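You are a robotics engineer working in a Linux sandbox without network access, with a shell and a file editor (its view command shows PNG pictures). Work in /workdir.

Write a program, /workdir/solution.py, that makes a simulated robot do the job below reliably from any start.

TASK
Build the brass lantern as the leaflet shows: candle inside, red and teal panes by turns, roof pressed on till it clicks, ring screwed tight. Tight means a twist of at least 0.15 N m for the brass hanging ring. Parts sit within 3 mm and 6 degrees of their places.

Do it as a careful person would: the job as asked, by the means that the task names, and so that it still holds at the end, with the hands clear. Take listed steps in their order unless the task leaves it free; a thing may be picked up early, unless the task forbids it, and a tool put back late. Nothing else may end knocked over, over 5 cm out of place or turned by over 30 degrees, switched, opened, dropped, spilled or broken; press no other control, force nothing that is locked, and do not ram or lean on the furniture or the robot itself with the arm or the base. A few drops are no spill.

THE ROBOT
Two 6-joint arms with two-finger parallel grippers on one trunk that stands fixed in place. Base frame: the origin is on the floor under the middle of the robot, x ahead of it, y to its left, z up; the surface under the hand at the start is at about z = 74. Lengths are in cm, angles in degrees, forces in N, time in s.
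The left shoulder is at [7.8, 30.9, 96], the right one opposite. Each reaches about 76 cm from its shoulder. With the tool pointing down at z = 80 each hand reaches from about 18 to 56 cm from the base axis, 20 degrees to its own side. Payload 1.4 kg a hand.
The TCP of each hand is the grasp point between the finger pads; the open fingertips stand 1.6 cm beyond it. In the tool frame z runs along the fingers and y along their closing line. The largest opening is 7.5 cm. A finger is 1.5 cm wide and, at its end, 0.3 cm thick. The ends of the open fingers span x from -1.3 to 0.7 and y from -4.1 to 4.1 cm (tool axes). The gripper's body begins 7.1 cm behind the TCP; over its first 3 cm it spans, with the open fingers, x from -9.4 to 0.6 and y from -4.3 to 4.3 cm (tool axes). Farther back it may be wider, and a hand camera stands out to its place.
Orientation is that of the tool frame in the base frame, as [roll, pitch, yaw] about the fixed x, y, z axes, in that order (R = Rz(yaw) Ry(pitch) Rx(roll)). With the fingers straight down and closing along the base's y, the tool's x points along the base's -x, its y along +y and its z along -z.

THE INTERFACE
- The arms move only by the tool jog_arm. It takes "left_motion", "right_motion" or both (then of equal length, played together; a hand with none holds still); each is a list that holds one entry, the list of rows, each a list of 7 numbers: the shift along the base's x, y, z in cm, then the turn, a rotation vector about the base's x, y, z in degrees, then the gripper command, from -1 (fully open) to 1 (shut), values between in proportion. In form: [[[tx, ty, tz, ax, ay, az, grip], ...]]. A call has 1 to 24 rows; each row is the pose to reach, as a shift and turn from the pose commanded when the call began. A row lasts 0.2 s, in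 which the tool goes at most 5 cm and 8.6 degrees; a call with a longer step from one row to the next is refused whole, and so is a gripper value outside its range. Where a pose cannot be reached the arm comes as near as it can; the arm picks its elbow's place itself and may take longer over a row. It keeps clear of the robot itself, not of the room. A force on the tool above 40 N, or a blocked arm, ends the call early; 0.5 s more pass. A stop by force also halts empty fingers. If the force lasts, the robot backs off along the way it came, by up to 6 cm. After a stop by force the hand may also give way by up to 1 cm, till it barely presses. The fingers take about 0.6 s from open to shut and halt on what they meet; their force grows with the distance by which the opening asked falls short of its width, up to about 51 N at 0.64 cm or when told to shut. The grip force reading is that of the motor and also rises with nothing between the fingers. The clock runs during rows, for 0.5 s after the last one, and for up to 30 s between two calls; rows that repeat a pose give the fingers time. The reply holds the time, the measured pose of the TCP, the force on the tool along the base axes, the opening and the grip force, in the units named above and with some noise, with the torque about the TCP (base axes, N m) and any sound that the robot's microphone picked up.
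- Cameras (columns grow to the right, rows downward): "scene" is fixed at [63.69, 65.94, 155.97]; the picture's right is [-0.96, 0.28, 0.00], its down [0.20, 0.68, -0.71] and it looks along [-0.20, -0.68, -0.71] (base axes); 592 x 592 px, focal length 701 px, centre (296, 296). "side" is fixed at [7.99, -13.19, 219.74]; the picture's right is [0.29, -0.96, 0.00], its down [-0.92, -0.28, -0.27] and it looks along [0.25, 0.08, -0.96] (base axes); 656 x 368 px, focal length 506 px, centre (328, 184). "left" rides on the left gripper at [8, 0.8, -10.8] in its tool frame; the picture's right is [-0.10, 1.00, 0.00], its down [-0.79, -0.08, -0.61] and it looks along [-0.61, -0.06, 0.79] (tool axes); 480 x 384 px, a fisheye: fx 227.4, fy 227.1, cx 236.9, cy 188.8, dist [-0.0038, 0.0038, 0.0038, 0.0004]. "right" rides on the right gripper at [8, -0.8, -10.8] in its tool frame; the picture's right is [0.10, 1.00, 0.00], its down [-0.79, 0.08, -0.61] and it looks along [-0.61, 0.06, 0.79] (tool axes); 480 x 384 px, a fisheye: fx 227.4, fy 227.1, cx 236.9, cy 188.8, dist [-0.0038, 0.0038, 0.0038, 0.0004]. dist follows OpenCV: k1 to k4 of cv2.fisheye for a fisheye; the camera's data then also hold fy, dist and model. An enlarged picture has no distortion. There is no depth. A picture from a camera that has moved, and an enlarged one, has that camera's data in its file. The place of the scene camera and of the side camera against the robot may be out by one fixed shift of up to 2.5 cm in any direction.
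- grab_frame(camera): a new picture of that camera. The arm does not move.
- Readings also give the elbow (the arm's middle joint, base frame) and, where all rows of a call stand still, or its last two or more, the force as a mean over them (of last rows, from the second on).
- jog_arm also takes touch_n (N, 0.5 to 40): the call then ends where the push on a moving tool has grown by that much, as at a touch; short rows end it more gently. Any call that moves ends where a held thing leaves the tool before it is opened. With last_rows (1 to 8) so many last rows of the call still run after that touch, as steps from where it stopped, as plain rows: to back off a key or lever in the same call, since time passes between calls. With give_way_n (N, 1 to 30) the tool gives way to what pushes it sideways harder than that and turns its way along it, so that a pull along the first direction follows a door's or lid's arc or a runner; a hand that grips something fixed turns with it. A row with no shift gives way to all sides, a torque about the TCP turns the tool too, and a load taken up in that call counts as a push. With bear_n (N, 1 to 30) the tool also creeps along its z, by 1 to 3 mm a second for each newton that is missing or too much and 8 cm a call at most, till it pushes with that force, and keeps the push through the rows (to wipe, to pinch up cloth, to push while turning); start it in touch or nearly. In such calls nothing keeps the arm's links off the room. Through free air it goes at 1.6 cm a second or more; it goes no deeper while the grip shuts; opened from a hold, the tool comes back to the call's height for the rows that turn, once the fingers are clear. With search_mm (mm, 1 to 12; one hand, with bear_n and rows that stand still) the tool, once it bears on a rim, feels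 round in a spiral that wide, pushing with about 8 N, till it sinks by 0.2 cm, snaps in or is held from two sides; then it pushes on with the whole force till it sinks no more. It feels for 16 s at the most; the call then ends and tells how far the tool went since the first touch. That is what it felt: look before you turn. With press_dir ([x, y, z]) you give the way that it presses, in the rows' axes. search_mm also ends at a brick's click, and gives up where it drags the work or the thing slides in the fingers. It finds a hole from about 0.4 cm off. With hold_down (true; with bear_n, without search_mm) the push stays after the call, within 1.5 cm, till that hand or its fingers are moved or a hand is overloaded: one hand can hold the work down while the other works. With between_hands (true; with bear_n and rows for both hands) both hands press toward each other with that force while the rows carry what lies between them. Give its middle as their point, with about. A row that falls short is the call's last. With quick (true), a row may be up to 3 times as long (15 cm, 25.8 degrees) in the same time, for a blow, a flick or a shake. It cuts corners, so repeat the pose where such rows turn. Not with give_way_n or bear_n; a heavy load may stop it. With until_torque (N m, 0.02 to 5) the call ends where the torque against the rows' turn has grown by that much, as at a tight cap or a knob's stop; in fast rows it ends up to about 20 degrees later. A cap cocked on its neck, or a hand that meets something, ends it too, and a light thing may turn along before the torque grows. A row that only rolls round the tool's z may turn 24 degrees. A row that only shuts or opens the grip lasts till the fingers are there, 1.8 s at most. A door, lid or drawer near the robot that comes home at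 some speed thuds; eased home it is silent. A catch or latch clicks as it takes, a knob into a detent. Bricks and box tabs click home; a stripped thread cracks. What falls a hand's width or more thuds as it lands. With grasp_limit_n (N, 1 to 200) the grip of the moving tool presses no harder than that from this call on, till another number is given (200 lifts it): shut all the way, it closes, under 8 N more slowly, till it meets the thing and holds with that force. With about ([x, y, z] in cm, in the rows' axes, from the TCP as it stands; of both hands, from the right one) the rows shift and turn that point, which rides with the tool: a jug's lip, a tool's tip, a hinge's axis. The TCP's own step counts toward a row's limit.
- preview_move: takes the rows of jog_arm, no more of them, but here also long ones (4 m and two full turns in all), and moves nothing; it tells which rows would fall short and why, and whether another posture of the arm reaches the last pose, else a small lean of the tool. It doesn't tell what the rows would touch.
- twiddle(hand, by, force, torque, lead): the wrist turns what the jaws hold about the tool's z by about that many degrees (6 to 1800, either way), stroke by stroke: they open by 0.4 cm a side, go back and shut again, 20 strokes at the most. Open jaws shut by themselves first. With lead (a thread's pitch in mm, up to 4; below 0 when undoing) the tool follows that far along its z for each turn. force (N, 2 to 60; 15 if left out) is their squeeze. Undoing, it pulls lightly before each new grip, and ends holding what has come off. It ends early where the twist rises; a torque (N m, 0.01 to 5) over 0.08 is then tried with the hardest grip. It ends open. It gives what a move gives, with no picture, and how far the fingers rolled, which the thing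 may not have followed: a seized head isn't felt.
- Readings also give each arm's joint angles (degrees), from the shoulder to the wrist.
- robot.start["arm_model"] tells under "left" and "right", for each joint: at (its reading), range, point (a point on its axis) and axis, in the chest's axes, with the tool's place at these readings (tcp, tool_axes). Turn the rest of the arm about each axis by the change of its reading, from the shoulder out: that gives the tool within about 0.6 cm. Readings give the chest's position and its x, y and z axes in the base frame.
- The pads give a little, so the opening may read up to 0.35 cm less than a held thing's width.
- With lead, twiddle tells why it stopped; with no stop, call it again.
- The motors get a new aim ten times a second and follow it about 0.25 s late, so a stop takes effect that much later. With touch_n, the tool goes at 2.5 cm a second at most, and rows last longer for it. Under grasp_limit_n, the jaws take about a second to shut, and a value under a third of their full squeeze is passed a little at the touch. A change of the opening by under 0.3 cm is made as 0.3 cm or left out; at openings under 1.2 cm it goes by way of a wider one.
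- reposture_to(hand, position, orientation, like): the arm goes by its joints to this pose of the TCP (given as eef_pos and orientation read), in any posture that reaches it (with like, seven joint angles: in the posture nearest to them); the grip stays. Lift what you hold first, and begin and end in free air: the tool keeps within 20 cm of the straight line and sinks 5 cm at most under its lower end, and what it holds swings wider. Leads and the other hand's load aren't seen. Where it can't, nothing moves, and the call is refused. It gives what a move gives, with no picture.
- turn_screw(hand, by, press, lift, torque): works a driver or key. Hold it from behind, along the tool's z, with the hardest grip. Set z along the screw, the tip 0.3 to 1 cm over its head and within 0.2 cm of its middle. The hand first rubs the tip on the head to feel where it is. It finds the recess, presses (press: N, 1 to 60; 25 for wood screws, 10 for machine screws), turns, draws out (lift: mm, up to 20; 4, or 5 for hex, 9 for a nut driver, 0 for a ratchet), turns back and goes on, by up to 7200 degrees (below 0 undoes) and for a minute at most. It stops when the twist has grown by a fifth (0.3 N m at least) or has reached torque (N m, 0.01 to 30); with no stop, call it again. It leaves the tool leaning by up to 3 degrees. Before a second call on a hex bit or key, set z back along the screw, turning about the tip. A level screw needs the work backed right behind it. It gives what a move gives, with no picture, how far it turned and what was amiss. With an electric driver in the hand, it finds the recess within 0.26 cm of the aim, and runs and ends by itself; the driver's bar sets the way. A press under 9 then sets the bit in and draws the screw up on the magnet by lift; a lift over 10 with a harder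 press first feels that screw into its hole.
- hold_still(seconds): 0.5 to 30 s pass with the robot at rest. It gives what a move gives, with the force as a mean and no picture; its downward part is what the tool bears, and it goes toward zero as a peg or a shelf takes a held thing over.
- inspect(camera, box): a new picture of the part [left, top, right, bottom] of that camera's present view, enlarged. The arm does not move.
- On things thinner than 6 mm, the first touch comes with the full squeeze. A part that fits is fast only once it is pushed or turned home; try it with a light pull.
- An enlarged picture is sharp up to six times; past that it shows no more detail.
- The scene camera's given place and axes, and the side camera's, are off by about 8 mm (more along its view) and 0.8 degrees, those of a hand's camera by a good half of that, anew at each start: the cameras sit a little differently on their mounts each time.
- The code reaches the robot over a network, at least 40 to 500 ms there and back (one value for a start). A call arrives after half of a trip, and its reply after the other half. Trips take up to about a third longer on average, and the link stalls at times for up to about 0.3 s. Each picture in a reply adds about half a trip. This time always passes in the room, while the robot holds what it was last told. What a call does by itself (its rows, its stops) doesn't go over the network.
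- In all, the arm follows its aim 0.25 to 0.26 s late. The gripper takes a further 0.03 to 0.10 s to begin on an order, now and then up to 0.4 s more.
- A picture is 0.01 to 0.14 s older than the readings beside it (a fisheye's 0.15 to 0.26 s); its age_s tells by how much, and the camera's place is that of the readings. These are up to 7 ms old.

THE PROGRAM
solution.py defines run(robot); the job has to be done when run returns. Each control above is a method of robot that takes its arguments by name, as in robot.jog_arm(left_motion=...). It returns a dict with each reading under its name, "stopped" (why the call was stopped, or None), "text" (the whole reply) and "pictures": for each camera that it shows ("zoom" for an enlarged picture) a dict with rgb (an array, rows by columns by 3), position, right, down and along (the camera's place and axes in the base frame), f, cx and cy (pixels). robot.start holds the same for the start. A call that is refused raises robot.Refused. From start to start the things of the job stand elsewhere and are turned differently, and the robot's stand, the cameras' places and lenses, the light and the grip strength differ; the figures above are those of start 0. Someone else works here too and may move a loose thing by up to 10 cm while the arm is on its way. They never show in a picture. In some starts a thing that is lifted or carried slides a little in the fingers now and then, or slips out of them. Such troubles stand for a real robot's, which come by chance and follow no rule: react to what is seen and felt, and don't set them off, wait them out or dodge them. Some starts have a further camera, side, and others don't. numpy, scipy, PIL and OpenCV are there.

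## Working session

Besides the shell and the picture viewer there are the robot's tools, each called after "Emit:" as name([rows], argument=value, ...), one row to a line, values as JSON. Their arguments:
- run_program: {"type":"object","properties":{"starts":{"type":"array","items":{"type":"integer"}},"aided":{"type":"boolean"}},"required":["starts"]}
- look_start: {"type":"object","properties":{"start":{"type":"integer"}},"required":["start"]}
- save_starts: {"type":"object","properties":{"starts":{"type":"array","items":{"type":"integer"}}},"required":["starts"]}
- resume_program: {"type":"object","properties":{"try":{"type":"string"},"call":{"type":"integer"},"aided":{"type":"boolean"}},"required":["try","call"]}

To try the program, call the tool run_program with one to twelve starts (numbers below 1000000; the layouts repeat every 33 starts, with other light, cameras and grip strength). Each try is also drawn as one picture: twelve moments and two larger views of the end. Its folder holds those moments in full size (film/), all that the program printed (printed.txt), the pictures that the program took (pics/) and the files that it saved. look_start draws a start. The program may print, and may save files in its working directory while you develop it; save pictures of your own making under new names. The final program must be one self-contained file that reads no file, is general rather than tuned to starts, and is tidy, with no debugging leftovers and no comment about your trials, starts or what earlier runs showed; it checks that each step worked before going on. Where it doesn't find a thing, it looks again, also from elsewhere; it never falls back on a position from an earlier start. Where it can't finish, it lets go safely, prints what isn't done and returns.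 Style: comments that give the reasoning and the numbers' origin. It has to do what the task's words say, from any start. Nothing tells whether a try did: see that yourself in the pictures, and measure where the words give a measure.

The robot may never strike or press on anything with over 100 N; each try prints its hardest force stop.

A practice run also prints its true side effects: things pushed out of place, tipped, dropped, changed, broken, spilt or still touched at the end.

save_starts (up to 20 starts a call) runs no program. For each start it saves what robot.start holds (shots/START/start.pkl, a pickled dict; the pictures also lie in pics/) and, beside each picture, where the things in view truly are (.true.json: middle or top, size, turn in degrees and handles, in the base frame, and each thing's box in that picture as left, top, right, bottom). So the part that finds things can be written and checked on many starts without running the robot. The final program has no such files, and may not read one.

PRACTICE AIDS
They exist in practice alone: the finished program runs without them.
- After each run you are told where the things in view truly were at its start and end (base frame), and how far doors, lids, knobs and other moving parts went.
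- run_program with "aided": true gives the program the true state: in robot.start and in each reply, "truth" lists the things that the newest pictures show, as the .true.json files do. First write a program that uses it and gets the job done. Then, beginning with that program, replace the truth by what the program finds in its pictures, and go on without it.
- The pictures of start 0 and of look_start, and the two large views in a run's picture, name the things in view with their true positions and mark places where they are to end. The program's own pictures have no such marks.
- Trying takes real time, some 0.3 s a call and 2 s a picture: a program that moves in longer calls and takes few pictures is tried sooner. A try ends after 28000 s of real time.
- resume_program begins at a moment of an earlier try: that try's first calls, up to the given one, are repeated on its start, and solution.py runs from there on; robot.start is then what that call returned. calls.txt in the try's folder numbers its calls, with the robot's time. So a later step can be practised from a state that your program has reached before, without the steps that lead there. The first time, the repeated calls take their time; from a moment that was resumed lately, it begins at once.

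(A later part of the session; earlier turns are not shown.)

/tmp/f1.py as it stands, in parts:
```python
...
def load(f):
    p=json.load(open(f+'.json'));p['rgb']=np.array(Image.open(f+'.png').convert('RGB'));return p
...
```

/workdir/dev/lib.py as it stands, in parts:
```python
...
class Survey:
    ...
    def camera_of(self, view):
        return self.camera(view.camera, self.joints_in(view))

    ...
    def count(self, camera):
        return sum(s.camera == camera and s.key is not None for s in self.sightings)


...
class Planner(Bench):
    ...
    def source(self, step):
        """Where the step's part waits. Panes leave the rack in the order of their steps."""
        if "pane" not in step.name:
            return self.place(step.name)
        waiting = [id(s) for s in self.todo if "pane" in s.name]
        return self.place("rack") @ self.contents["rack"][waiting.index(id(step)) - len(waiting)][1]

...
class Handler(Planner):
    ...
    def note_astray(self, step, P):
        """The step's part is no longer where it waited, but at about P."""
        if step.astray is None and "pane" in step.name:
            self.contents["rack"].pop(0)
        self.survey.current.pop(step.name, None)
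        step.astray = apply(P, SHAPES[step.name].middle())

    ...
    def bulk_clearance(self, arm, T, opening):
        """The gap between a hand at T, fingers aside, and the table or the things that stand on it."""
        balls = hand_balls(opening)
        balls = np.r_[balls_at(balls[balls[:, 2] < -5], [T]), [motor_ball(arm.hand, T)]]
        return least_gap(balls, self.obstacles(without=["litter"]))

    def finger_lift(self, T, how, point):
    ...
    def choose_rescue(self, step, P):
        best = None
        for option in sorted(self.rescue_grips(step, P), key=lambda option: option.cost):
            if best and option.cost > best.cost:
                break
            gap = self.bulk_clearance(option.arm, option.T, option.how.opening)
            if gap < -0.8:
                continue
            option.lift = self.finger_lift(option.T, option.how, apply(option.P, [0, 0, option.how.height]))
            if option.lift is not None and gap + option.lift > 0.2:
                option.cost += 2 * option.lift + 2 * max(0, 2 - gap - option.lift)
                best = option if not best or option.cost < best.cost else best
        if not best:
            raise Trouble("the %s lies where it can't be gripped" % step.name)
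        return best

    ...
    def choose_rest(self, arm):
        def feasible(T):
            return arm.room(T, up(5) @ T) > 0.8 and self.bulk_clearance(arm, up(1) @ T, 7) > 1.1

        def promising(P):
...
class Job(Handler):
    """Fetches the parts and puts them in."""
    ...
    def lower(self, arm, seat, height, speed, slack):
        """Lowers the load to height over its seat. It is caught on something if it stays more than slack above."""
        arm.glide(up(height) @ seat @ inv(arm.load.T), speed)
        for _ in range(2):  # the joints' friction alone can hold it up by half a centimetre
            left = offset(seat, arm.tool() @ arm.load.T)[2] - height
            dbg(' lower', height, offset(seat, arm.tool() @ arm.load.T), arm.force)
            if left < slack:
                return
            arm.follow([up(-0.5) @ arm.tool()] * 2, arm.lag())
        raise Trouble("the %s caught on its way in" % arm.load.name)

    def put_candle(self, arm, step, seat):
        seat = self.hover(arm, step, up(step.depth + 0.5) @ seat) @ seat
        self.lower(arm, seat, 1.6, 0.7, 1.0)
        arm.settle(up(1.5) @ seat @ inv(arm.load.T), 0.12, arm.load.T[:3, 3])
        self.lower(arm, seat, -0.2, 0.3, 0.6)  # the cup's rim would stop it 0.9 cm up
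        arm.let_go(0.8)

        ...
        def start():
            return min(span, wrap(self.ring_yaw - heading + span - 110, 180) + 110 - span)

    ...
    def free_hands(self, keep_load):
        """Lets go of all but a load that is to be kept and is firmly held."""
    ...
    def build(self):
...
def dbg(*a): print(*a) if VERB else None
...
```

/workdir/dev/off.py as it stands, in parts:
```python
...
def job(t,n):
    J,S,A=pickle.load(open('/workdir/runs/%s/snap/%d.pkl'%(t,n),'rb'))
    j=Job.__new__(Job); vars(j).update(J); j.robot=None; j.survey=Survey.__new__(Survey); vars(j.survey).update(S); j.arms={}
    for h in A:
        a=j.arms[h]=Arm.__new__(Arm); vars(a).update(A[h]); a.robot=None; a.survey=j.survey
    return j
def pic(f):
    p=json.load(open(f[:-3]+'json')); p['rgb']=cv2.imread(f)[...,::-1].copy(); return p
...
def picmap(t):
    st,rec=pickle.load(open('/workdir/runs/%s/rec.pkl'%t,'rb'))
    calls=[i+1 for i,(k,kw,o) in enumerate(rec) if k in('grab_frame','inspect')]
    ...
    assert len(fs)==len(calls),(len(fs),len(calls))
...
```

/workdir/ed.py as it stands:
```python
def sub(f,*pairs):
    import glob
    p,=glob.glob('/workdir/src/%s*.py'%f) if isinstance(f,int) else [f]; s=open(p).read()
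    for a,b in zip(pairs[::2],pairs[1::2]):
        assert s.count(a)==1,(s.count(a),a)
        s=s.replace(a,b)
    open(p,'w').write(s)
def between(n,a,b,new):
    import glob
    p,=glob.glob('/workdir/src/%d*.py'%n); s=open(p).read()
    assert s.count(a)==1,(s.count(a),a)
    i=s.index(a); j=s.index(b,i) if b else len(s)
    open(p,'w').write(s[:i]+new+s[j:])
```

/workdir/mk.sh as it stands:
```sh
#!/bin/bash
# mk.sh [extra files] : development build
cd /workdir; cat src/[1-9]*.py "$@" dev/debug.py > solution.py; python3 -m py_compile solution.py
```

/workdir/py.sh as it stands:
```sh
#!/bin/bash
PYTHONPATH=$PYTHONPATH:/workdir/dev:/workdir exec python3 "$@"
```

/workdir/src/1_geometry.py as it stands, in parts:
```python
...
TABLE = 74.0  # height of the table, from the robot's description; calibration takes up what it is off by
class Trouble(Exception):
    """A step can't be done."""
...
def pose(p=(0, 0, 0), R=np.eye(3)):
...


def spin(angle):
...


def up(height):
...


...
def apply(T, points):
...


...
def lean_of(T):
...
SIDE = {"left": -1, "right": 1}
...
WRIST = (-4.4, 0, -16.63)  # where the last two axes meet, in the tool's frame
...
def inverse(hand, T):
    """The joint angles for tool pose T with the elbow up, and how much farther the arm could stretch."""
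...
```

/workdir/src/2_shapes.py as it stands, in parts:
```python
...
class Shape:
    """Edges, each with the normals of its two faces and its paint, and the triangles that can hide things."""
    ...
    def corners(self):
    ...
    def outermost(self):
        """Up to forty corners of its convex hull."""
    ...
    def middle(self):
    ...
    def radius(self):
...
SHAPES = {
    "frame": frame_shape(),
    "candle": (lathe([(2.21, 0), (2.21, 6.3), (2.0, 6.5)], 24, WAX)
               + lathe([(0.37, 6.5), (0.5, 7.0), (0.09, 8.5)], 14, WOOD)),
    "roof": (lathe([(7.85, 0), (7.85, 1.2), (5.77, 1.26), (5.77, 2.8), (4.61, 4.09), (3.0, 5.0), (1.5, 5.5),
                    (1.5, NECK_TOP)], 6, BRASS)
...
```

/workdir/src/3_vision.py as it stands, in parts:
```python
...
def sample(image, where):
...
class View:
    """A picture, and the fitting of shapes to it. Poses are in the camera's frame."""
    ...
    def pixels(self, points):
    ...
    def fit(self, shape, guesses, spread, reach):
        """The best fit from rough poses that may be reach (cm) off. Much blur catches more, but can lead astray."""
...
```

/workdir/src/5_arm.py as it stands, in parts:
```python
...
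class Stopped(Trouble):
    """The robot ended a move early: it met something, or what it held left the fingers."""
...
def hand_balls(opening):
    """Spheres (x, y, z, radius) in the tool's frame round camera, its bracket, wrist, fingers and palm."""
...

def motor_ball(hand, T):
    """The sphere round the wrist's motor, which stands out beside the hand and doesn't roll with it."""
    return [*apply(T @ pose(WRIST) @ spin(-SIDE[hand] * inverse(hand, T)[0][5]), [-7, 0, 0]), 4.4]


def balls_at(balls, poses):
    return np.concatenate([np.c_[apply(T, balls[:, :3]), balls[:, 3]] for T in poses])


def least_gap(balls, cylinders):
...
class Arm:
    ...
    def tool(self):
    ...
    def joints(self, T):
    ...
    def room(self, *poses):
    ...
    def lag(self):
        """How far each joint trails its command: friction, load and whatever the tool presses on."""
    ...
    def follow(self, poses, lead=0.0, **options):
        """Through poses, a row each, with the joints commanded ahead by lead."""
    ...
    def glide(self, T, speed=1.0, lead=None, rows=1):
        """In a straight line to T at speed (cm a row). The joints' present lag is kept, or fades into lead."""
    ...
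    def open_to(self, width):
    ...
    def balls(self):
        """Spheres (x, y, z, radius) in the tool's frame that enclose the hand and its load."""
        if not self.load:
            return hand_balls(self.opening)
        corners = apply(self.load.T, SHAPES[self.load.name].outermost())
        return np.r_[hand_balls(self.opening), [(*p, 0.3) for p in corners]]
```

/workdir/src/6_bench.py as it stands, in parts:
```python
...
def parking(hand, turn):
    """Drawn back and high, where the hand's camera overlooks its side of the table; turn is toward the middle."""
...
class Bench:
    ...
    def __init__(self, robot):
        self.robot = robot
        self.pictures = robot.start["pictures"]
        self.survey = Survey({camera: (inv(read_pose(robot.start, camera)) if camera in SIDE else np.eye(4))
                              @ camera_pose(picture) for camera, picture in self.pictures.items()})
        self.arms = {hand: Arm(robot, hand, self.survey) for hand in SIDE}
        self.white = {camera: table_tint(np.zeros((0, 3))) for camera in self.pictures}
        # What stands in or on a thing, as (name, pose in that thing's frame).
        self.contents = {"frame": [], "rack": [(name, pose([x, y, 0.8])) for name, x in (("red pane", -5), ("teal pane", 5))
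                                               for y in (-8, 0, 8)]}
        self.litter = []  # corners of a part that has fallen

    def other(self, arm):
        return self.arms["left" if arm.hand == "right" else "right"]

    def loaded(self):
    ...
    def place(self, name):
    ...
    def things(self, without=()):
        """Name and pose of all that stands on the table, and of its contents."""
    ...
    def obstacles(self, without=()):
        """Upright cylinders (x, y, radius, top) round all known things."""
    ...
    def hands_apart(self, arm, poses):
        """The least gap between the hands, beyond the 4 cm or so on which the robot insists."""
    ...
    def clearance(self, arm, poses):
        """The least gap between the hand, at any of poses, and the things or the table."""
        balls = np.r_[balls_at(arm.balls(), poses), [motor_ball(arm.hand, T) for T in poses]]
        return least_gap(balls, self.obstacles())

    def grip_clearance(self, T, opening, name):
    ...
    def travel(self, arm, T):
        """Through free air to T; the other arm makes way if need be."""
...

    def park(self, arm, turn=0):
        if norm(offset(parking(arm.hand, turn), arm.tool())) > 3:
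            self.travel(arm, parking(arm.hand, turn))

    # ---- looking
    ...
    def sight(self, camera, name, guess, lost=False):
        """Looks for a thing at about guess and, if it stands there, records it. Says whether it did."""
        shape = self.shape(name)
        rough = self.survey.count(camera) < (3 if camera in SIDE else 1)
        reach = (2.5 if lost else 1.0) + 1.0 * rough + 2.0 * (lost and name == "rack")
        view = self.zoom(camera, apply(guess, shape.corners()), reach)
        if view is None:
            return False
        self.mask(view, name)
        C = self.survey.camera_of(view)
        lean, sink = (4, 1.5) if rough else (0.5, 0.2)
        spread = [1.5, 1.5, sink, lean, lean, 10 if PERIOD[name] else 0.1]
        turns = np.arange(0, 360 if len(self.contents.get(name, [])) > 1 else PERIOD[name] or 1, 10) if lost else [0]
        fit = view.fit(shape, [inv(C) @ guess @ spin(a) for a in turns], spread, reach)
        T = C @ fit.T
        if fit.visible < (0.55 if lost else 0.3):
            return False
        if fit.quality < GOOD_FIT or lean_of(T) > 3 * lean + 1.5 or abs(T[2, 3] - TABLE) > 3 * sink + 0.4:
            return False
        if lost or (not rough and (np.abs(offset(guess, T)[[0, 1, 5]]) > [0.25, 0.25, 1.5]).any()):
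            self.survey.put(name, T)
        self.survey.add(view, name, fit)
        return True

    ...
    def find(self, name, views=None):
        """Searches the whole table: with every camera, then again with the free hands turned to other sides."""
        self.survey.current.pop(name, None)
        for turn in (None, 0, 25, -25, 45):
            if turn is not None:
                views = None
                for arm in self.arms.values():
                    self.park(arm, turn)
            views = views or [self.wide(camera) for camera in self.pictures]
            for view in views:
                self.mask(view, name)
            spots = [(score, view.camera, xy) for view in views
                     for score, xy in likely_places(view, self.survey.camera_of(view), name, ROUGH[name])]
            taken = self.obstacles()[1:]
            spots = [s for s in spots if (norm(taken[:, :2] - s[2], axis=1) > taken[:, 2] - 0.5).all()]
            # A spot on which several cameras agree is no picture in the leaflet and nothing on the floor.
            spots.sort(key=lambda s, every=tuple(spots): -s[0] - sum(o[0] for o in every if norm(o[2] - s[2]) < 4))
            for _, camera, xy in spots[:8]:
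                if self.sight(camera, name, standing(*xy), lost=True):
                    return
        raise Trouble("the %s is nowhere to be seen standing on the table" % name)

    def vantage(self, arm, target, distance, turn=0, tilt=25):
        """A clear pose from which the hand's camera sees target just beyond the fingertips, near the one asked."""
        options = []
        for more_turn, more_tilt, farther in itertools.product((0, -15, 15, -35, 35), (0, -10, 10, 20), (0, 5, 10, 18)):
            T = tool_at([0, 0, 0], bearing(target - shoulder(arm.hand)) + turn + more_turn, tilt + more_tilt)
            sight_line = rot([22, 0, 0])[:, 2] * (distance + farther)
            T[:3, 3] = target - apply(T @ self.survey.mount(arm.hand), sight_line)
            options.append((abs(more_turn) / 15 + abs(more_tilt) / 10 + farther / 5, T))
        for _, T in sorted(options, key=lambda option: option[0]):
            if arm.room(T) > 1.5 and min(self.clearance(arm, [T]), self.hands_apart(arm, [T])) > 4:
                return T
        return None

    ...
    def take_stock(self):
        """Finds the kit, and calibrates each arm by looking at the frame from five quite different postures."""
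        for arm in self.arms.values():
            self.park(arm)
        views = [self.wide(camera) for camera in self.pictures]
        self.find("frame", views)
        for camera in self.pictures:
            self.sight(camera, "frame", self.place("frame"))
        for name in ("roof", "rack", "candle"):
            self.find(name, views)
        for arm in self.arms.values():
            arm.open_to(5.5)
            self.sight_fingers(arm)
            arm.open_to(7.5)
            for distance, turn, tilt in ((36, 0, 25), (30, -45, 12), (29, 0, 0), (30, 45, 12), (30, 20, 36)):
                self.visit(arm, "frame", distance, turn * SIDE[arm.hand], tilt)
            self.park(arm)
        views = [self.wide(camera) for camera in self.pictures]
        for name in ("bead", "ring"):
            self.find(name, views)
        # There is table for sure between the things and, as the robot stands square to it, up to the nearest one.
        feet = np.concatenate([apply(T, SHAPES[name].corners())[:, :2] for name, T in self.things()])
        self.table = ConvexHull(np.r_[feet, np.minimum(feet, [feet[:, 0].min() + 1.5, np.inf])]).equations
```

```bash
cd /workdir && cat > /tmp/e.py <<'E'
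from ed import *
between(9,'        for _ in range(2):  # the joints','    def put_candle','''        for pushes in range(3):  # the joints' friction alone can hold it up by half a centimetre
            if pushes:
                arm.follow([pose([*np.clip(-miss[:2], -0.2, 0.2), -0.5]) @ arm.tool()] * 2, arm.lag())
            miss = (arm.tool() @ arm.load.T - up(height) @ seat)[:3, 3]
            dbg(' lower', height, miss, arm.force)
            if miss[2] < slack:
                return
        raise Trouble("the %s caught on its way in" % arm.load.name)

''')
sub(6,'reach = (2.5 if lost else 1.0) + 1.0 * rough + 2.0 * (lost and name == "rack")',
'reach = 4.5 if lost and name == "rack" else 4.0 if rough else 2.5 if lost else 1.0',
'spots[:8]','spots[:14]',
'''        for camera in self.pictures:
            self.sight(camera, "frame", self.place("frame"))
        for name in ("roof", "rack", "candle"):
            self.find(name, views)
''','''        for camera in list(self.pictures):
            self.sight(camera, "frame", self.place("frame"))
            if camera not in SIDE and not self.survey.count(camera):
                del self.pictures[camera]  # it can't be tied to the arms, and would mislead
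        for name in ("roof", "rack", "candle"):
            self.find(name, [view for view in views if view.camera in self.pictures])
''','self.pictures = robot.start["pictures"]','self.pictures = dict(robot.start["pictures"])')
E
./py.sh /tmp/e.py; cat > /tmp/c.py <<'E'
from off import *
# first frame sightings: would a big offset be caught?
import glob
for t in sorted(glob.glob('runs/01[68]_start*')):
    L=[l for l in open(t+'/log.txt').readlines()[:12] if 'frame' in l and 'FALSE' in l]
    if L: print(t,L)
a,b,sh,g,sp,r,f=pickle.load(open(glob.glob('runs/018_start41/dump/0010_*')[0],'rb'))
v=View(*a); v.blockers=b; print(r,v.focal[0]/norm(g[0][:3,3]),v.fit(Shape(**sh),g,sp,4.0).quality)
E
./py.sh /tmp/c.py
```

```text
runs/016_start14 ['[13 6s]   FALSE sight side frame\n']
runs/016_start15 ['[9 6s]   FALSE sight right frame\n', '[10 6s]   FALSE sight left frame\n', '[11 6s]   FALSE sight side frame\n', '[12 6s]   FALSE sight scene frame\n', '[15 6s]   FALSE sight right frame\n']
runs/016_start4 ['[11 7s]   FALSE sight right frame\n', '[12 7s]   FALSE sight left frame\n']
runs/016_start5 ['[12 6s]   FALSE sight left frame\n']
runs/018_start33 ['[12 5s]   FALSE sight left frame\n']
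runs/018_start35 ['[9 6s]   FALSE sight side frame\n', '[13 6s]   FALSE sight left frame\n']
runs/018_start37 ['[9 7s]   FALSE sight side frame\n']
runs/018_start41 ['[10 7s]   FALSE sight scene frame\n']
2.0 24.5473508963875 0.8398915138726292
```

```bash
cd /workdir && cat > dev/tip.py <<'E'

# dev only: tips each non-pane part over once, to exercise the rescue
import traceback as _tbk
_st=SimpleNamespace(rng=None)
_fetch=Job.fetch
def _dfetch(s,step):
    a=_fetch(s,step); sh=SHAPES[step.name]; rng=_st.rng
    here=apply(a.tool()@a.load.T,sh.middle())[:2]; ob=s.obstacles()[1:]
    lo={'roof':85,'bead':70}.get(step.name,55)
    for k in range(400000):
        xy=here+rng.normal(size=2)*(3+k/5000)
        if (s.table@np.r_[xy,1]).max()>-4 or (norm(ob[:,:2]-xy,axis=1)-ob[:,2]).min()<sh.radius()+.5: continue
        P=pose(R=Rotation.random(random_state=rng).as_matrix())@pose(-sh.middle())
        if not lo<lean_of(P)<130: continue
        P=pose([*xy,TABLE+rng.uniform(1,2.5)-apply(P,sh.corners())[:,2].min()])@P; T=P@inv(a.load.T)
        if a.room(T,up(5)@T)>2 and abs(a.joints(T)[5])<80 and s.bulk_clearance(a,T,7.5)>1.5: break
    else: dbg('no tip'); return a
    s.park(s.other(a)); s.travel(a,up(4)@T); a.glide(T,.7); a.open_to(7.5); a.glide(up(5)@T); dbg('DROP',step.name,P[:3,3],lean_of(P)); a.load=None; s.note_astray(step,P)
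    s.litter=apply(up(2)@P,sh.outermost())
    raise Stopped('tipped')
Job.fetch=_dfetch
def run(robot):
    j=Job(robot); _st.rng=np.random.default_rng(int(robot.start['pictures']['scene']['rgb'].sum())); j.take_stock(); ts=Job.take_stock; Job.take_stock=lambda s:None
    j.todo=[s for s in j.todo if 'pane' not in s.name]
    while j.todo:
        try: j.build()
        except Exception as e:
            s=j.todo[0]; dbg('GAVEUP',s.name,_tbk.format_exc()); print('GAVEUP',s.name,e)
            if s.name in('roof','bead'): break
            try: j.free_hands(False)
            except Exception: dbg(_tbk.format_exc()); break
            if s.astray is None: j.note_astray(s,j.source(s))
            j.todo.pop(0)
    Job.take_stock=ts
    for a in j.arms.values(): j.park(a)
E
./mk.sh dev/tip.py
```

```text
(no output)
```

Emit:
run_program(starts=[3,9,12,41], aided=true)

```text
start 3: the program ran to its end; ended at 781 s after 465 calls; force stops 0; side effects: none; picture: runs/019_start3/film.png
truly, at the start (base frame, cm): brass lantern frame middle [58.7, 2.6, 79.6], turned 70.0 degrees; short battery candle middle [40.2, -14.4, 78.3], turned -14.0 degrees; red glass pane middle [36.2, 37.6, 79.4], turned -86.0 degrees; teal glass pane middle [46.2, 38.4, 79.4], turned -86.0 degrees; red glass pane middle [36.8, 29.6, 79.4], turned -86.0 degrees; teal glass pane middle [46.8, 30.4, 79.4], turned -86.0 degrees; red glass pane middle [37.5, 21.7, 79.4], turned -86.0 degrees; teal glass pane middle [47.4, 22.4, 79.4], turned -86.0 degrees; red glass bead middle [35.4, -23.5, 75.2], turned 148.0 degrees; brass lantern roof middle [57.8, -22.7, 79.3], turned 50.0 degrees; brass hanging ring middle [38.2, -46.6, 76.6], turned 71.0 degrees; pane rack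 middle [41.8, 30.0, 75.1], turned -86.0 degrees
truly, at the end (base frame, cm): brass lantern frame middle [51.5, -1.1, 79.6], turned 45.0 degrees; short battery candle middle [51.6, -1.0, 80.1], turned 108.0 degrees; red glass pane middle [36.2, 37.6, 79.4], turned -86.0 degrees; teal glass pane middle [46.2, 38.4, 79.4], turned -86.0 degrees; red glass pane middle [36.8, 29.6, 79.4], turned -86.0 degrees; teal glass pane middle [46.8, 30.4, 79.4], turned -86.0 degrees; red glass pane middle [37.5, 21.7, 79.4], turned -86.0 degrees; teal glass pane middle [47.4, 22.4, 79.4], turned -86.0 degrees; red glass bead middle [51.5, -1.1, 93.3], turned -176.0 degrees; brass lantern roof middle [51.5, -1.1, 89.9], turned 105.0 degrees; brass hanging ring middle [51.5, -1.1, 97.1], turned 93.0 degrees; pane rack middle [41.8, 30.0, 75.1], turned -86.0 degrees
Trying again: tipped
Trying again: tipped
Trying again: tipped
Trying again: tipped

start 9: the program ran to its end; ended at 693 s after 406 calls; force stops 0; side effects: none; picture: runs/019_start9/film.png
truly, at the start (base frame, cm): brass lantern frame middle [41.2, -3.1, 79.6], turned 13.0 degrees; short battery candle middle [47.9, -34.9, 78.3], turned 93.0 degrees; red glass pane middle [35.8, 33.7, 79.4], turned -108.0 degrees; teal glass pane middle [45.3, 30.5, 79.4], turned -108.0 degrees; red glass pane middle [33.3, 26.1, 79.4], turned -108.0 degrees; teal glass pane middle [42.8, 22.9, 79.4], turned -108.0 degrees; red glass pane middle [30.8, 18.5, 79.4], turned -108.0 degrees; teal glass pane middle [40.3, 15.3, 79.4], turned -108.0 degrees; red glass bead middle [35.1, -24.1, 75.2], turned -117.0 degrees; brass lantern roof middle [62.3, -24.7, 79.3], turned 25.0 degrees; brass hanging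 ring middle [40.6, -38.1, 76.6], turned 160.0 degrees; pane rack middle [38.0, 24.5, 75.1], turned -108.0 degrees; lantern leaflet middle [73.5, 8.6, 87.3], turned -85.0 degrees
truly, at the end (base frame, cm): brass lantern frame middle [41.0, -3.5, 79.6], turned -6.0 degrees; short battery candle middle [41.0, -3.5, 80.1], turned 131.0 degrees; red glass pane middle [35.8, 33.7, 79.4], turned -108.0 degrees; teal glass pane middle [45.3, 30.5, 79.4], turned -108.0 degrees; red glass pane middle [33.3, 26.1, 79.4], turned -108.0 degrees; teal glass pane middle [42.8, 22.9, 79.4], turned -108.0 degrees; red glass pane middle [30.8, 18.5, 79.4], turned -108.0 degrees; teal glass pane middle [40.3, 15.3, 79.4], turned -108.0 degrees; red glass bead middle [41.0, -3.5, 93.3], turned 155.0 degrees; brass lantern roof middle [41.0, -3.5, 89.9], turned -66.0 degrees; brass hanging ring middle [41.0, -3.5, 97.1], turned -78.0 degrees; pane rack middle [38.0, 24.5, 75.1], turned -108.0 degrees
Trying again: tipped
Trying again: tipped
Trying again: tipped
Trying again: tipped

start 12: the program ran to its end; ended at 846 s after 525 calls; force stops 0; side effects: none; picture: runs/019_start12/film.png
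truly, at the start (base frame, cm): brass lantern frame middle [47.3, -4.3, 79.6], turned -112.0 degrees; short battery candle middle [34.6, -21.6, 78.3], turned 123.0 degrees; red glass pane middle [32.0, 31.7, 79.4], turned -91.0 degrees; teal glass pane middle [42.0, 31.4, 79.4], turned -91.0 degrees; red glass pane middle [31.8, 23.7, 79.4], turned -91.0 degrees; teal glass pane middle [41.8, 23.4, 79.4], turned -91.0 degrees; red glass pane middle [31.6, 15.7, 79.4], turned -91.0 degrees; teal glass pane middle [41.6, 15.4, 79.4], turned -91.0 degrees; red glass bead middle [31.9, -30.8, 75.2], turned -142.0 degrees; brass lantern roof middle [52.0, -26.4, 79.3], turned 15.0 degrees; brass hanging ring middle [28.3, -37.8, 76.6], turned -97.0 degrees; pane rack middle [36.8, 23.5, 75.1], turned -91.0 degrees; fox lid middle [28.0, 82.0, 75.8], turned -84.0 degrees; green china spoon middle [48.9, 78.2, 80.3], turned -90.0 degrees; bunny lid middle [39.0, 82.0, 76.2], turned -102.0 degrees; lantern leaflet middle [71.1, 6.0, 87.3], turned -91.0 degrees
truly, at the end (base frame, cm): brass lantern frame middle [46.6, -6.0, 79.6], turned -147.0 degrees; short battery candle middle [46.7, -6.0, 80.1], turned 103.0 degrees; red glass pane middle [32.0, 31.7, 79.4], turned -91.0 degrees; teal glass pane middle [42.0, 31.4, 79.4], turned -91.0 degrees; red glass pane middle [31.8, 23.7, 79.4], turned -91.0 degrees; teal glass pane middle [41.8, 23.4, 79.4], turned -91.0 degrees; red glass pane middle [31.6, 15.7, 79.4], turned -91.0 degrees; teal glass pane middle [41.6, 15.4, 79.4], turned -91.0 degrees; red glass bead middle [46.7, -6.0, 93.3], turned -143.0 degrees; brass lantern roof middle [46.6, -6.0, 89.9], turned 93.0 degrees; brass hanging ring middle [46.6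, -6.0, 97.1], turned -84.0 degrees; pane rack middle [36.8, 23.5, 75.1], turned -91.0 degrees
Trying again: the candle isn't where it was
Trying again: tipped
Trying again: tipped
Trying again: tipped
Trying again: tipped

start 41: the program ran to its end; ended at 1113 s after 537 calls; force stops 0; side effects: none; picture: runs/019_start41/film.png
truly, at the start (base frame, cm): brass lantern frame middle [44.2, 5.0, 79.6], turned 110.0 degrees; short battery candle middle [30.9, -11.1, 78.3], turned 29.0 degrees; red glass pane middle [43.8, 44.4, 79.4], turned -115.0 degrees; teal glass pane middle [52.9, 40.2, 79.4], turned -115.0 degrees; red glass pane middle [40.5, 37.1, 79.4], turned -115.0 degrees; teal glass pane middle [49.6, 32.9, 79.4], turned -115.0 degrees; red glass pane middle [37.2, 29.9, 79.4], turned -115.0 degrees; teal glass pane middle [46.2, 25.7, 79.4], turned -115.0 degrees; red glass bead middle [32.9, -20.4, 75.2], turned -17.0 degrees; brass lantern roof middle [49.1, -23.8, 79.3], turned 133.0 degrees; brass hanging ring middle [46.3, -41.5, 76.6], turned 27.0 degrees; pane rack middle [45.0, 35.0, 75.1], turned -115.0 degrees; lantern leaflet middle [70.3, 15.1, 87.3], turned -88.0 degrees
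truly, at the end (base frame, cm): brass lantern frame middle [44.2, 5.0, 79.6], turned 107.0 degrees; short battery candle middle [44.3, 4.9, 80.1], turned -121.0 degrees; red glass pane middle [43.8, 44.4, 79.4], turned -115.0 degrees; teal glass pane middle [52.9, 40.2, 79.4], turned -115.0 degrees; red glass pane middle [40.5, 37.1, 79.4], turned -115.0 degrees; teal glass pane middle [49.6, 32.9, 79.4], turned -115.0 degrees; red glass pane middle [37.2, 29.9, 79.4], turned -115.0 degrees; teal glass pane middle [46.2, 25.7, 79.4], turned -115.0 degrees; red glass bead middle [44.2, 5.0, 93.3], turned 90.0 degrees; brass lantern roof middle [44.2, 5.0, 89.9], turned 167.0 degrees; brass hanging ring middle [44.2, 5.0, 97.1], turned 119.0 degrees; pane rack middle [45.0, 35.0, 75.1], turned -115.0 degrees
Trying again: tipped
Trying again: tipped
Trying again: the roof wasn't gripped
Trying again: tipped
Trying again: tipped
Trying again: the ring missed the stud
```

```bash
cd /workdir; for t in 3 9 12 41; do echo == $t; grep -E "DROP|TRUTH|rescue|set_down|TROUBLE [^t]|TROUBLE the|GAVEUP|real|!! jog" runs/019_start$t/log.txt | cut -c1-75; done
```

```text
== 3
[101 132s] DROP candle [ 38.57 -13.21  77.56] 65.19
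[116 144s]  TRUTH [38.0, -17.7, 76.2] 90 -3.0
[116 144s] rescue right 16.46 False 0.0 44.0 [  3.52  26.3  130.99  10.85  
[126 171s] set_down [ 39. -15.  74.] 0.0 [ 2.75 49.15 96.03 49.37 49.38 58.
[146 201s]  TRUTH [40.1, -14.4, 78.3] 0 115.0
[146 201s] rescue right 0.13 True 0.0 28.0 [ 26.72  16.87 129.45   0.65  90
[198 292s] DROP roof [ 56.77 -22.58  83.35] 89.02
[213 306s]  TRUTH [57.0, -17.9, 79.3] 0 50.0
[213 306s] rescue right 0.52 True 0.0 28.0 [ 16.28  43.34  82.99  22.63 101
[256 365s] !! jog_arm ['heard: snap']
[281 406s] DROP bead [ 39.6  -27.35  77.87] 80.75
[294 416s]  TRUTH [40.6, -27.7, 75.6] 79 50.0
[294 416s] rescue right 2.53 True 0.0 52.0 [-12.49  49.38  95.12  49.84  69
[339 502s] DROP ring [ 37.38 -43.81  76.53] 68.13
[352 512s]  TRUTH [41.0, -40.5, 74.8] 101 146.0
[352 512s] rescue right 4.78 True 0.72 72.0 [ -0.68  53.4   91.73  47.03 11
[465 781s] real 1434.69 cpu 93.89
== 9
[84 107s] DROP candle [ 45.52 -27.06  78.27] 58.54
[99 120s]  TRUTH [46.0, -25.7, 78.3] 0 105.0
[99 120s] rescue right 0.14 True 0.0 32.0 [  5.07  26.56 118.96   7.1   89.
[148 212s] DROP roof [ 57.54 -17.86  83.02] 89.06
[162 225s]  TRUTH [56.3, -12.8, 79.3] 0 -7.0
[162 225s] rescue right 0.68 True 0.0 28.0 [ 15.13  55.87  61.19  44.06  72
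[196 278s] !! jog_arm ['heard: snap']
[223 323s] DROP bead [ 33.39 -21.27  77.05] 70.39
[236 334s]  TRUTH [35.9, -20.2, 75.6] 79 50.0
[236 334s] rescue right 1.72 True 0.0 48.0 [-0.04 54.28 89.27 62.61 66.72 4
[281 421s] DROP ring [ 38.42 -32.67  77.17] 62.55
[292 429s]  TRUTH [37.2, -36.7, 74.8] 101 -145.0
[292 429s] rescue right 5.4 True 0.37 72.0 [-23.61  63.3   73.14  73.45  74
[384 650s] !! jog_arm ['stopped in row 1 (right hand): the held thing left 
[406 693s] real 1322.19 cpu 81.34
== 12
[75 76s] TROUBLE the candle isn't where it was
[130 155s] DROP candle [ 31.68 -16.29  77.89] 63.46
[145 166s]  TRUTH [43.7, -17.7, 76.2] 90 -161.0
[145 166s] rescue right 19.22 False 0.0 56.0 [   7.14   35.9   108.97   31.
[154 192s] set_down [ 34.  -17.5  74. ] 0.0 [ 53.82  53.03 103.09  58.18 13
[174 221s]  TRUTH [34.3, -18.9, 78.3] 0 121.0
[174 221s] rescue right 0.13 True 0.0 28.0 [ 22.06   5.97 144.4   -0.06  89
[222 304s] DROP roof [ 51.6  -22.98  82.9 ] 86.08
[236 315s]  TRUTH [53.5, -29.4, 77.3] 124 137.0
[236 315s] rescue right 21.35 False 0.0 88.0 [ -10.75   62.55   61.07   63.
[250 341s] set_down [ 51.29 -28.5   75.3 ] 11.0 [-18.86  69.1   70.13  68.3
[271 373s]  TRUTH [52.0, -26.9, 79.3] 0 48.0
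[271 373s] rescue right 0.41 True 0.0 28.0 [  5.88  32.84 102.38  15.47  98
[311 428s] !! jog_arm ['heard: snap']
[337 474s] DROP bead [ 39.01 -27.67  77.78] 73.92
[349 483s]  TRUTH [39.9, -29.5, 75.6] 101 -21.0
[349 483s] rescue right 2.73 True 0.0 64.0 [ 16.18  33.5  119.18  27.24 104
[396 575s] DROP ring [ 32.09 -34.9   76.82] 66.42
[408 585s]  TRUTH [30.4, -31.6, 74.8] 101 -17.0
[408 585s] rescue right 4.63 True 0.36 72.0 [ 20.4   39.28 124.31  33.36 11
[525 846s] real 1566.08 cpu 103.1
== 41
[86 145s] DROP candle [34.82 -9.71 77.78] 65.17
[110 183s]  TRUTH [52.1, -6.3, 76.2] 90 -156.0
[110 183s] rescue right 18.49 False 0.0 56.0 [ 18.68  56.03  72.41  41.41  
[120 217s] set_down [ 34. -10.  74.] 0.0 [ 60.99  58.28  90.62  63.12 137.7
[139 249s]  TRUTH [34.7, -10.4, 78.3] 0 -113.0
[139 249s] rescue right 0.21 True 0.0 28.0 [ 35.31  15.17 133.51   2.44  93
[188 357s] DROP roof [ 51.62 -16.72  83.82] 86.99
[202 373s]  TRUTH [49.0, -21.5, 77.3] 124 -68.0
[202 373s] rescue right 20.96 False 0.0 84.0 [ -2.3   38.91 110.02  13.52  
[212 400s] TROUBLE the roof wasn't gripped
[232 426s]  TRUTH [49.1, -21.3, 77.3] 124 -67.0
[232 426s] rescue right 21.74 False 0.0 96.0 [ -7.97  43.41 109.95  18.31  
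[242 458s] set_down [ 47.12 -20.92  75.3 ] 11.0 [ 30.87  40.59 137.17 -77.2
[262 494s]  TRUTH [48.4, -22.4, 79.3] 0 120.0
[262 494s] rescue right 0.27 True 0.0 28.0 [ 11.25  28.19 110.48  12.76  94
[298 566s] !! jog_arm ['heard: snap']
[323 617s] DROP bead [ 34.96 -18.06  76.76] 70.94
[336 631s]  TRUTH [33.3, -19.2, 75.6] 79 -20.0
[336 631s] rescue right 2.44 True 0.0 48.0 [ -3.67  28.4  142.62   5.03  58
[384 747s] !! jog_arm ['the right forearm leant on something, up to 5 N']
[385 750s] !! jog_arm ['the right forearm leant on something, up to 8 N']
[387 754s] !! jog_arm ['the right forearm leant on something, up to 9 N']
[387 754s] DROP ring [ 42.9  -33.84  77.47] 70.57
[389 760s] !! jog_arm ['the right forearm leant on something, up to 7 N']
[398 765s]  TRUTH [42.5, -36.7, 74.8] 101 13.0
[398 765s] rescue right 4.35 True 0.36 72.0 [-26.    60.25  78.09  60.09  6
[403 794s] !! jog_arm ['the right forearm leant on something, up to 4 N']
[405 798s] !! jog_arm ['the right forearm leant on something, up to 11 N']
[406 799s] !! jog_arm ['the right forearm leant on something, up to 15 N']
[407 800s] !! jog_arm ['the right forearm leant on something, up to 7 N']
[408 802s] !! jog_arm ['the right forearm leant on something, up to 7 N']
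[409 803s] !! jog_arm ['the right forearm leant on something, up to 11 N']
[410 804s] !! jog_arm ['the right forearm leant on something, up to 6 N']
[411 806s] !! jog_arm ['the right forearm leant on something, up to 19 N']
[412 808s] !! jog_arm ['the right forearm leant on something, up to 19 N', 
[429 840s] TROUBLE the ring missed the stud
[473 938s] !! jog_arm ['stopped in row 3 (left hand): the held thing left t
[537 1112s] real 1936.52 cpu 116.39
```

```bash
cd /workdir && grep -l "leant" runs/01[5-9]*/log.txt; cat > /tmp/top.py <<'E'
from off import *
ims=[]
for t in sys.argv[1:]:
    t,n=t.split(':'); j=job(t,int(n)); pm=picmap(t)
    f=[f for c,f in pm.items() if f.endswith('_side.png')] or [f for c,f in pm.items() if f.endswith('_right.png')]; f=f[1]; cam=f.split('_')[-1][:-4]
    v=View(cam,pic(f),[1,1,1]); C=j.survey.camera_of(v)
    y,x=np.meshgrid(np.arange(60,-75,-.25),np.arange(100,15,-.25)); im=sample(v.rgb,v.pixels(apply(inv(C),np.stack([x,y,0*x+74],-1))))
    d=(np.stack([x,y,0*x+1],-1)@j.table.T).max(-1); im[abs(d)<.15]=(0,255,0)
    a=j.arms['right']; b=motor_ball('right',a.tool()); im[abs(np.hypot(x-b[0],y-b[1])-b[3])<.15]=(0,0,255); print(t,np.array(b))
    ims.append(im)
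cv2.imwrite('/tmp/m.jpg',np.vstack([np.hstack(ims[i:i+3]) for i in range(0,len(ims),3)])[...,::-1])
E
./py.sh /tmp/top.py 019_start41:411 018_start6:100 018_start7:100 018_start10:100 018_start12:100 018_start18:100
```

```text
runs/019_start41/log.txt
019_start41 [ 50.78 -51.7   85.25   4.4 ]
018_start6 [ 53.56 -19.47 118.03   4.4 ]
018_start7 [ 48.11   5.92 111.2    4.4 ]
018_start10 [ 40.51 -24.54 113.63   4.4 ]
018_start12 [ 40.29   2.56 112.04   4.4 ]
018_start18 [ 48.25  -0.18 111.13   4.4 ]
```

View /tmp/m.jpg

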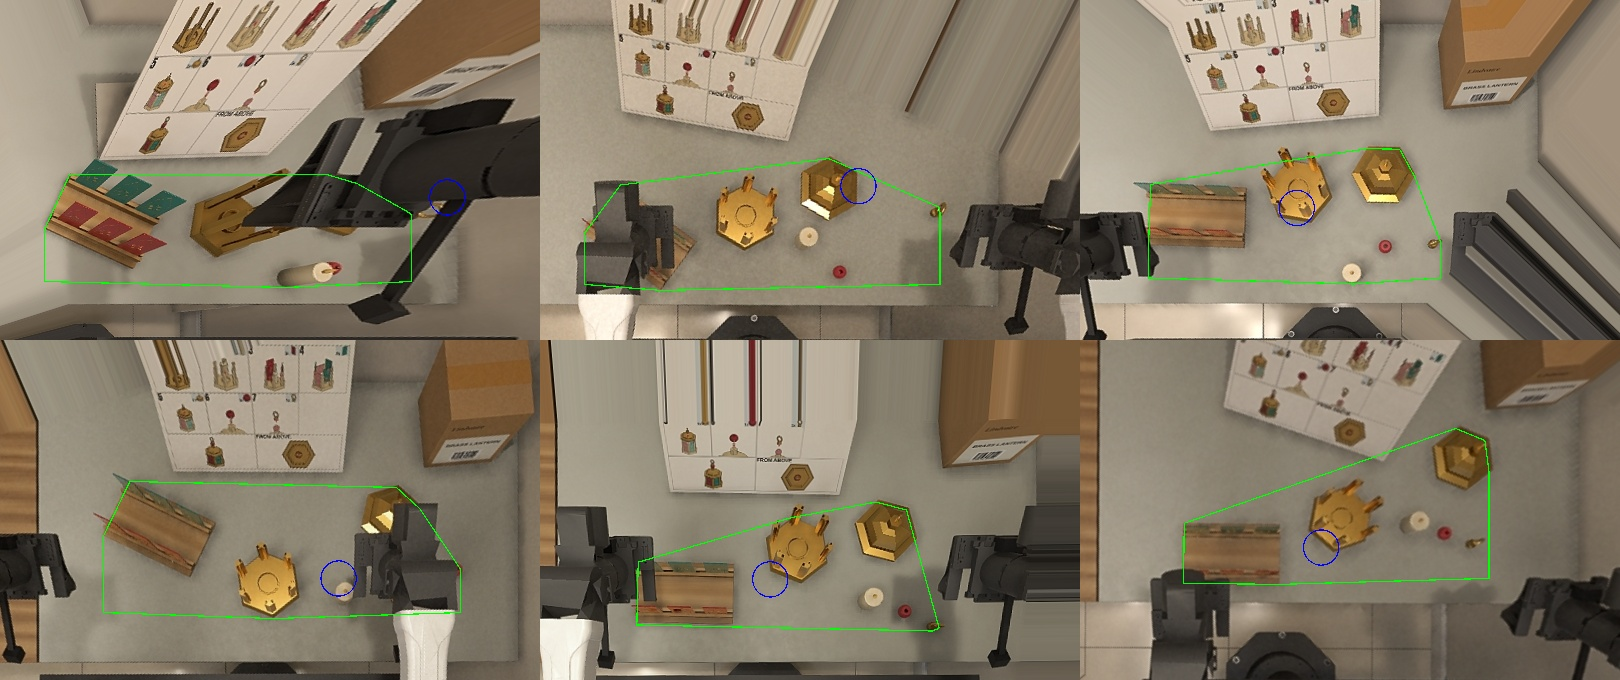

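```bash
cd /workdir && cat > /tmp/e.py <<'E'
from ed import *
sub(6,'''        self.litter = []  # corners of a part that has fallen
''','''        self.litter = []  # corners of a part that has fallen
        self.table = None  # lines (outward normal, offset) round what is table for sure
        # Planes round the space known to be free. At first that is the width within which the hands start.
        self.bounds = np.array([[0, side, 0, -50.0] for side in (-1, 1)])
''','''        balls = np.r_[balls_at(arm.balls(), poses), [motor_ball(arm.hand, T) for T in poses]]
        return least_gap(balls, self.obstacles())
''','''        return least_gap(arm.with_motor(arm.balls(), poses), self.obstacles())

    def trespass(self, arm, T):
        """How far a hand at T sticks out of the space known to be free."""
        balls = arm.with_motor(hand_balls(7), [T])
        return max(0, (balls[:, :3] @ self.bounds[:, :3].T + self.bounds[:, 3] + balls[:, 3:]).max())
''','''    def park(self, arm, turn=0):
''','''    def park(self, arm, turn=0):
        while turn < -25 and self.trespass(arm, parking(arm.hand, turn)):
            turn += 5
''','''            if arm.room(T) > 1.5 and min(self.clearance(arm, [T]), self.hands_apart(arm, [T])) > 4:
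                return T
''','''            gap = min(self.clearance(arm, [T]), self.hands_apart(arm, [T]))
            if arm.room(T) > 1.5 and gap > 4 and not self.trespass(arm, T):
                return T
''','''        # There is table for sure between the things and, as the robot stands square to it, up to the nearest one.
        feet = np.concatenate([apply(T, SHAPES[name].corners())[:, :2] for name, T in self.things()])
        self.table = ConvexHull(np.r_[feet, np.minimum(feet, [feet[:, 0].min() + 1.5, np.inf])]).equations
''','''        self.stake_out()

    def stake_out(self):
        """There is table between the things and, as the robot stands square to it, up to the nearest one.

        A wall may be a hand's width beside them, and the leaflet leans back just behind them.
        """
        feet = np.concatenate([apply(T, SHAPES[name].corners())[:, :2] for name, T in self.things()])
        self.table = ConvexHull(np.r_[feet, np.minimum(feet, [feet[:, 0].min() + 1.5, np.inf])]).equations
        sides = [[0, side, 0, -max(50, (side * feet[:, 1]).max() + 10)] for side in (-1, 1)]
        behind = [[x, y, -0.5, d - 3 + 0.5 * TABLE] for x, y, d in self.table if x > 0.8]
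        self.bounds = np.array(sides + behind)
''')
between(5,'def motor_ball','def balls_at','')
sub(5,'''        return np.r_[hand_balls(self.opening), [(*p, 0.3) for p in corners]]
''','''        return np.r_[hand_balls(self.opening), [(*p, 0.3) for p in corners]]

    def with_motor(self, balls, poses):
        """Spheres of the tool's frame at all of poses, and one round the wrist's motor, which doesn't roll along."""
        unrolled = (T @ pose(WRIST) @ spin(-SIDE[self.hand] * inverse(self.hand, T)[0][5]) for T in poses)
        return np.r_[balls_at(balls, poses), balls_at(np.array([[-7, 0, 0, 4.4]]), unrolled)]
''')
sub(8,'''        balls = np.r_[balls_at(balls[balls[:, 2] < -5], [T]), [motor_ball(arm.hand, T)]]
        return least_gap(balls, self.obstacles(without=["litter"]))
''','''        return least_gap(arm.with_motor(balls[balls[:, 2] < -5], [T]), self.obstacles(without=["litter"]))
''','''                option.cost += 2 * option.lift + 2 * max(0, 2 - gap - option.lift)
''','''                option.cost += 2 * option.lift + 2 * max(0, 2 - gap - option.lift)
                option.cost += 5 * self.trespass(option.arm, option.T)
''','''            return arm.room(T, up(5) @ T) > 0.8 and self.bulk_clearance(arm, up(1) @ T, 7) > 1.1
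''','''            return (arm.room(T, up(5) @ T) > 0.8 and self.bulk_clearance(arm, up(1) @ T, 7) > 1.1
                    and not self.trespass(arm, T))
''')
E
./py.sh /tmp/e.py; cat /tmp/t2.py | head -50
```

```text
from off import *
import re,time,collections,multiprocessing
def case(a):
    t,k,seed=a; rng=np.random.default_rng(seed)
    log=open('/workdir/runs/%s/log.txt'%t).read()
    n0=int(re.search(r'\[(\d+) \d+s\] ===== candle',log).group(1)); j0=modern(job(t,n0)); retable(j0)
    ns=[int(x) for x in re.findall(r'\[(\d+) \d+s\] grip ',log)]
    js=[j for j in (modern(job(t,n)) for n in ns) if len(j.todo)==10-k]
    if not js: return None
    j=js[-1]; j.table=j0.table; step=j.todo[0]; name=step.name; sh=SHAPES[name]
    src=j.source(step); j.note_astray(step,src)
    things=j.obstacles()[1:]
    for _ in range(1000):
        xy=src[:2,3]+(j.place('frame')[:2,3]-src[:2,3])*rng.uniform(0,.5)+rng.normal(0,5,2)
        P=spin(rng.uniform(0,360))@pose(R=rot([0,LYING.get(name,90),0]))@spin({'roof':30,'ring':90}.get(name,0))@pose(-sh.middle())
        P=pose([*xy,TABLE-apply(P,sh.corners())[:,2].min()])@P
        if least_gap(np.c_[apply(P,sh.corners()),np.zeros(len(sh.corners()))],things)>0: break
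    out=[]; c=time.process_time()
    r=min(norm(xy-shoulder(h)[:2]) for h in SIDE)
    for i in range(4):
        try: w=j.choose_rescue(step,P)
        except Trouble: out.append('NOGRIP'); break
        G=inv(w.P)@raised(w.T,w.lift)
        out.append('%s t%.0f l%.1f'%(w.arm.hand[0],180-lean_of(G),w.lift))
        if w.direct: out.append('OK'); break
        arm=w.arm; arm.q=arm.joints(up(4)@w.T); arm.opening=max(w.how.widths); arm.load=SimpleNamespace(name=name,T=inv(G),how=w.how)
        try: P=j.choose_rest(arm)
        except Trouble: P=None
        arm.load=None
        if P is None: out.append('NOROOM'); break
        out.append('lean%.0f'%lean_of(P))
    return name,t,round(r),out,round(time.process_time()-c,1)
ts=[os.path.basename(t) for t in sorted(glob.glob('/workdir/runs/016_*'))]
cases=[(t,k,i*1000+k*10+r) for k in (0,1,5,7,8,9) for i,t in enumerate(ts) for r in range(2)]
with multiprocessing.Pool(os.cpu_count()) as p: res=[r for r in p.map(case,cases) if r]
for r in res:
    if r[3][-1]!='OK' or len(r[3])>4: print(r)
print(sorted(collections.Counter((r[0],r[3][-1],len(r[3])//2) for r in res).items()), max(r[4] for r in res))
```

```bash
cd /workdir && sed -i 's/retable(j0)/j0.stake_out()/; s/j.table=j0.table;/j.table=j0.table; j.bounds=j0.bounds;/; s/^    if r\[3\]\[-1\]!=.*/    pass/' /tmp/t2.py && sed -i "s/out.append('%s t%.0f l%.1f'%(w.arm.hand\[0\],180-lean_of(G),w.lift))/out.append('%s t%.0f l%.1f'%(w.arm.hand[0],180-lean_of(G),w.lift)); j.trespass(w.arm,w.T)>.5 and print(name,t,j.trespass(w.arm,w.T))/" /tmp/t2.py && time timeout 560 ./py.sh /tmp/t2.py | cut -c1-900
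```

```text
teal pane 016_start17 4.724526285056508
teal pane 016_start4 4.844317697731358
teal pane 016_start5 2.8821788588334583
teal pane 016_start5 11.366500415006055
[(('bead', 'OK', 1), 18), (('candle', 'OK', 2), 20), (('candle', 'OK', 3), 4), (('red pane', 'NOGRIP', 0), 5), (('red pane', 'OK', 1), 3), (('red pane', 'OK', 2), 16), (('ring', 'OK', 1), 3), (('ring', 'OK', 2), 15), (('roof', 'NOGRIP', 0), 5), (('roof', 'OK', 2), 12), (('roof', 'OK', 3), 5), (('teal pane', 'NOGRIP', 0), 9), (('teal pane', 'OK', 2), 14), (('teal pane', 'lean90', 4), 1)] 9.0
real	1m36.707s
user	2m37.298s
sys	0m0.186s
```

```bash
cd /workdir && sed -e "s/except Trouble: out.append('NOGRIP'); break/except Trouble:\n            o=list(j.rescue_grips(step,P)); g=[j.bulk_clearance(w.arm,w.T,w.how.opening) for w in o]; m=apply(P,sh.middle()); d=norm(things[:,:2]-m[:2],axis=1)-things[:,2]\n            print(name,t,i,m,'r',round(r),'axis',round(wrap(bearing(P[:3,2])-j.arms[step.hand].heading_to(P))),len(o),round(max(g,default=-9),1),sum(x>-.8 for x in g),'near',round(d.min(),1),things[d.argmin(),3]); out.append('NOGRIP'); break/; s/for k in (0,1,5,7,8,9)/for k in (1,5,7)/" /tmp/t2.py > /tmp/t3.py; timeout 560 ./py.sh /tmp/t3.py | grep axis
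```

```text
red pane 016_start17 0 [41.66 21.87 74.15] r 37 axis -149 50 1.9 6 near 1.2 76.2
red pane 016_start4 0 [47.5  18.78 74.15] r 43 axis 29 43 0.9 16 near 2.5 76.2
teal pane 016_start14 0 [55.28 14.85 74.15] r 52 axis 32 31 -0.9 0 near 6.2 75.8
teal pane 016_start15 0 [57.62 13.03 74.15] r 54 axis 32 28 1.1 11 near 0.9 76.2
teal pane 016_start16 0 [49.41  3.93 74.15] r 51 axis -10 26 -1.2 0 near 3.3 75.8
teal pane 016_start16 0 [73.37 11.15 74.15] r 70 axis 152 3 -3.4 0 near 6.8 76.2
roof 016_start19 0 [51.71 -9.61 77.32] r 50 axis 44 72 -1.9 0 near 7.8 75.8
roof 016_start3 0 [ 59.48 -10.85  77.32] r 57 axis 107 82 -2.7 0 near 9.8 75.8
red pane 016_start10 0 [42.87  4.56 74.15] r 45 axis 12 105 0.6 6 near 1.6 75.8
red pane 016_start11 0 [58.48 11.03 74.15] r 56 axis 53 26 -5.1 0 near 5.9 75.8
red pane 016_start15 0 [48.   11.4  74.15] r 46 axis -150 50 -1.6 0 near 2.3 75.8
teal pane 016_start10 0 [54.31  0.75 74.15] r 56 axis 28 36 -1.5 0 near 5.5 76.2
teal pane 016_start11 0 [73.63 40.63 74.15] r 68 axis 56 0 -9 0 near 7.8 76.2
teal pane 016_start19 0 [60.26 16.9  74.15] r 56 axis -104 2 -2.9 0 near 7.5 76.2
teal pane 016_start4 0 [55.94 38.04 74.15] r 51 axis 96 84 3.3 62 near 1.6 76.2
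teal pane 016_start7 0 [53.51 11.69 74.15] r 51 axis 151 26 -1.7 0 near 2.8 75.8
roof 016_start3 0 [ 47.31 -12.52  77.32] r 45 axis 53 84 -3.3 0 near 7.4 75.8
roof 016_start4 0 [ 59.6  -16.17  77.32] r 55 axis 8 0 -9 0 near 19.8 75.8
roof 016_start6 0 [44.78 -9.06 77.32] r 44 axis 42 95 -2.4 0 near 9.7 75.8
```

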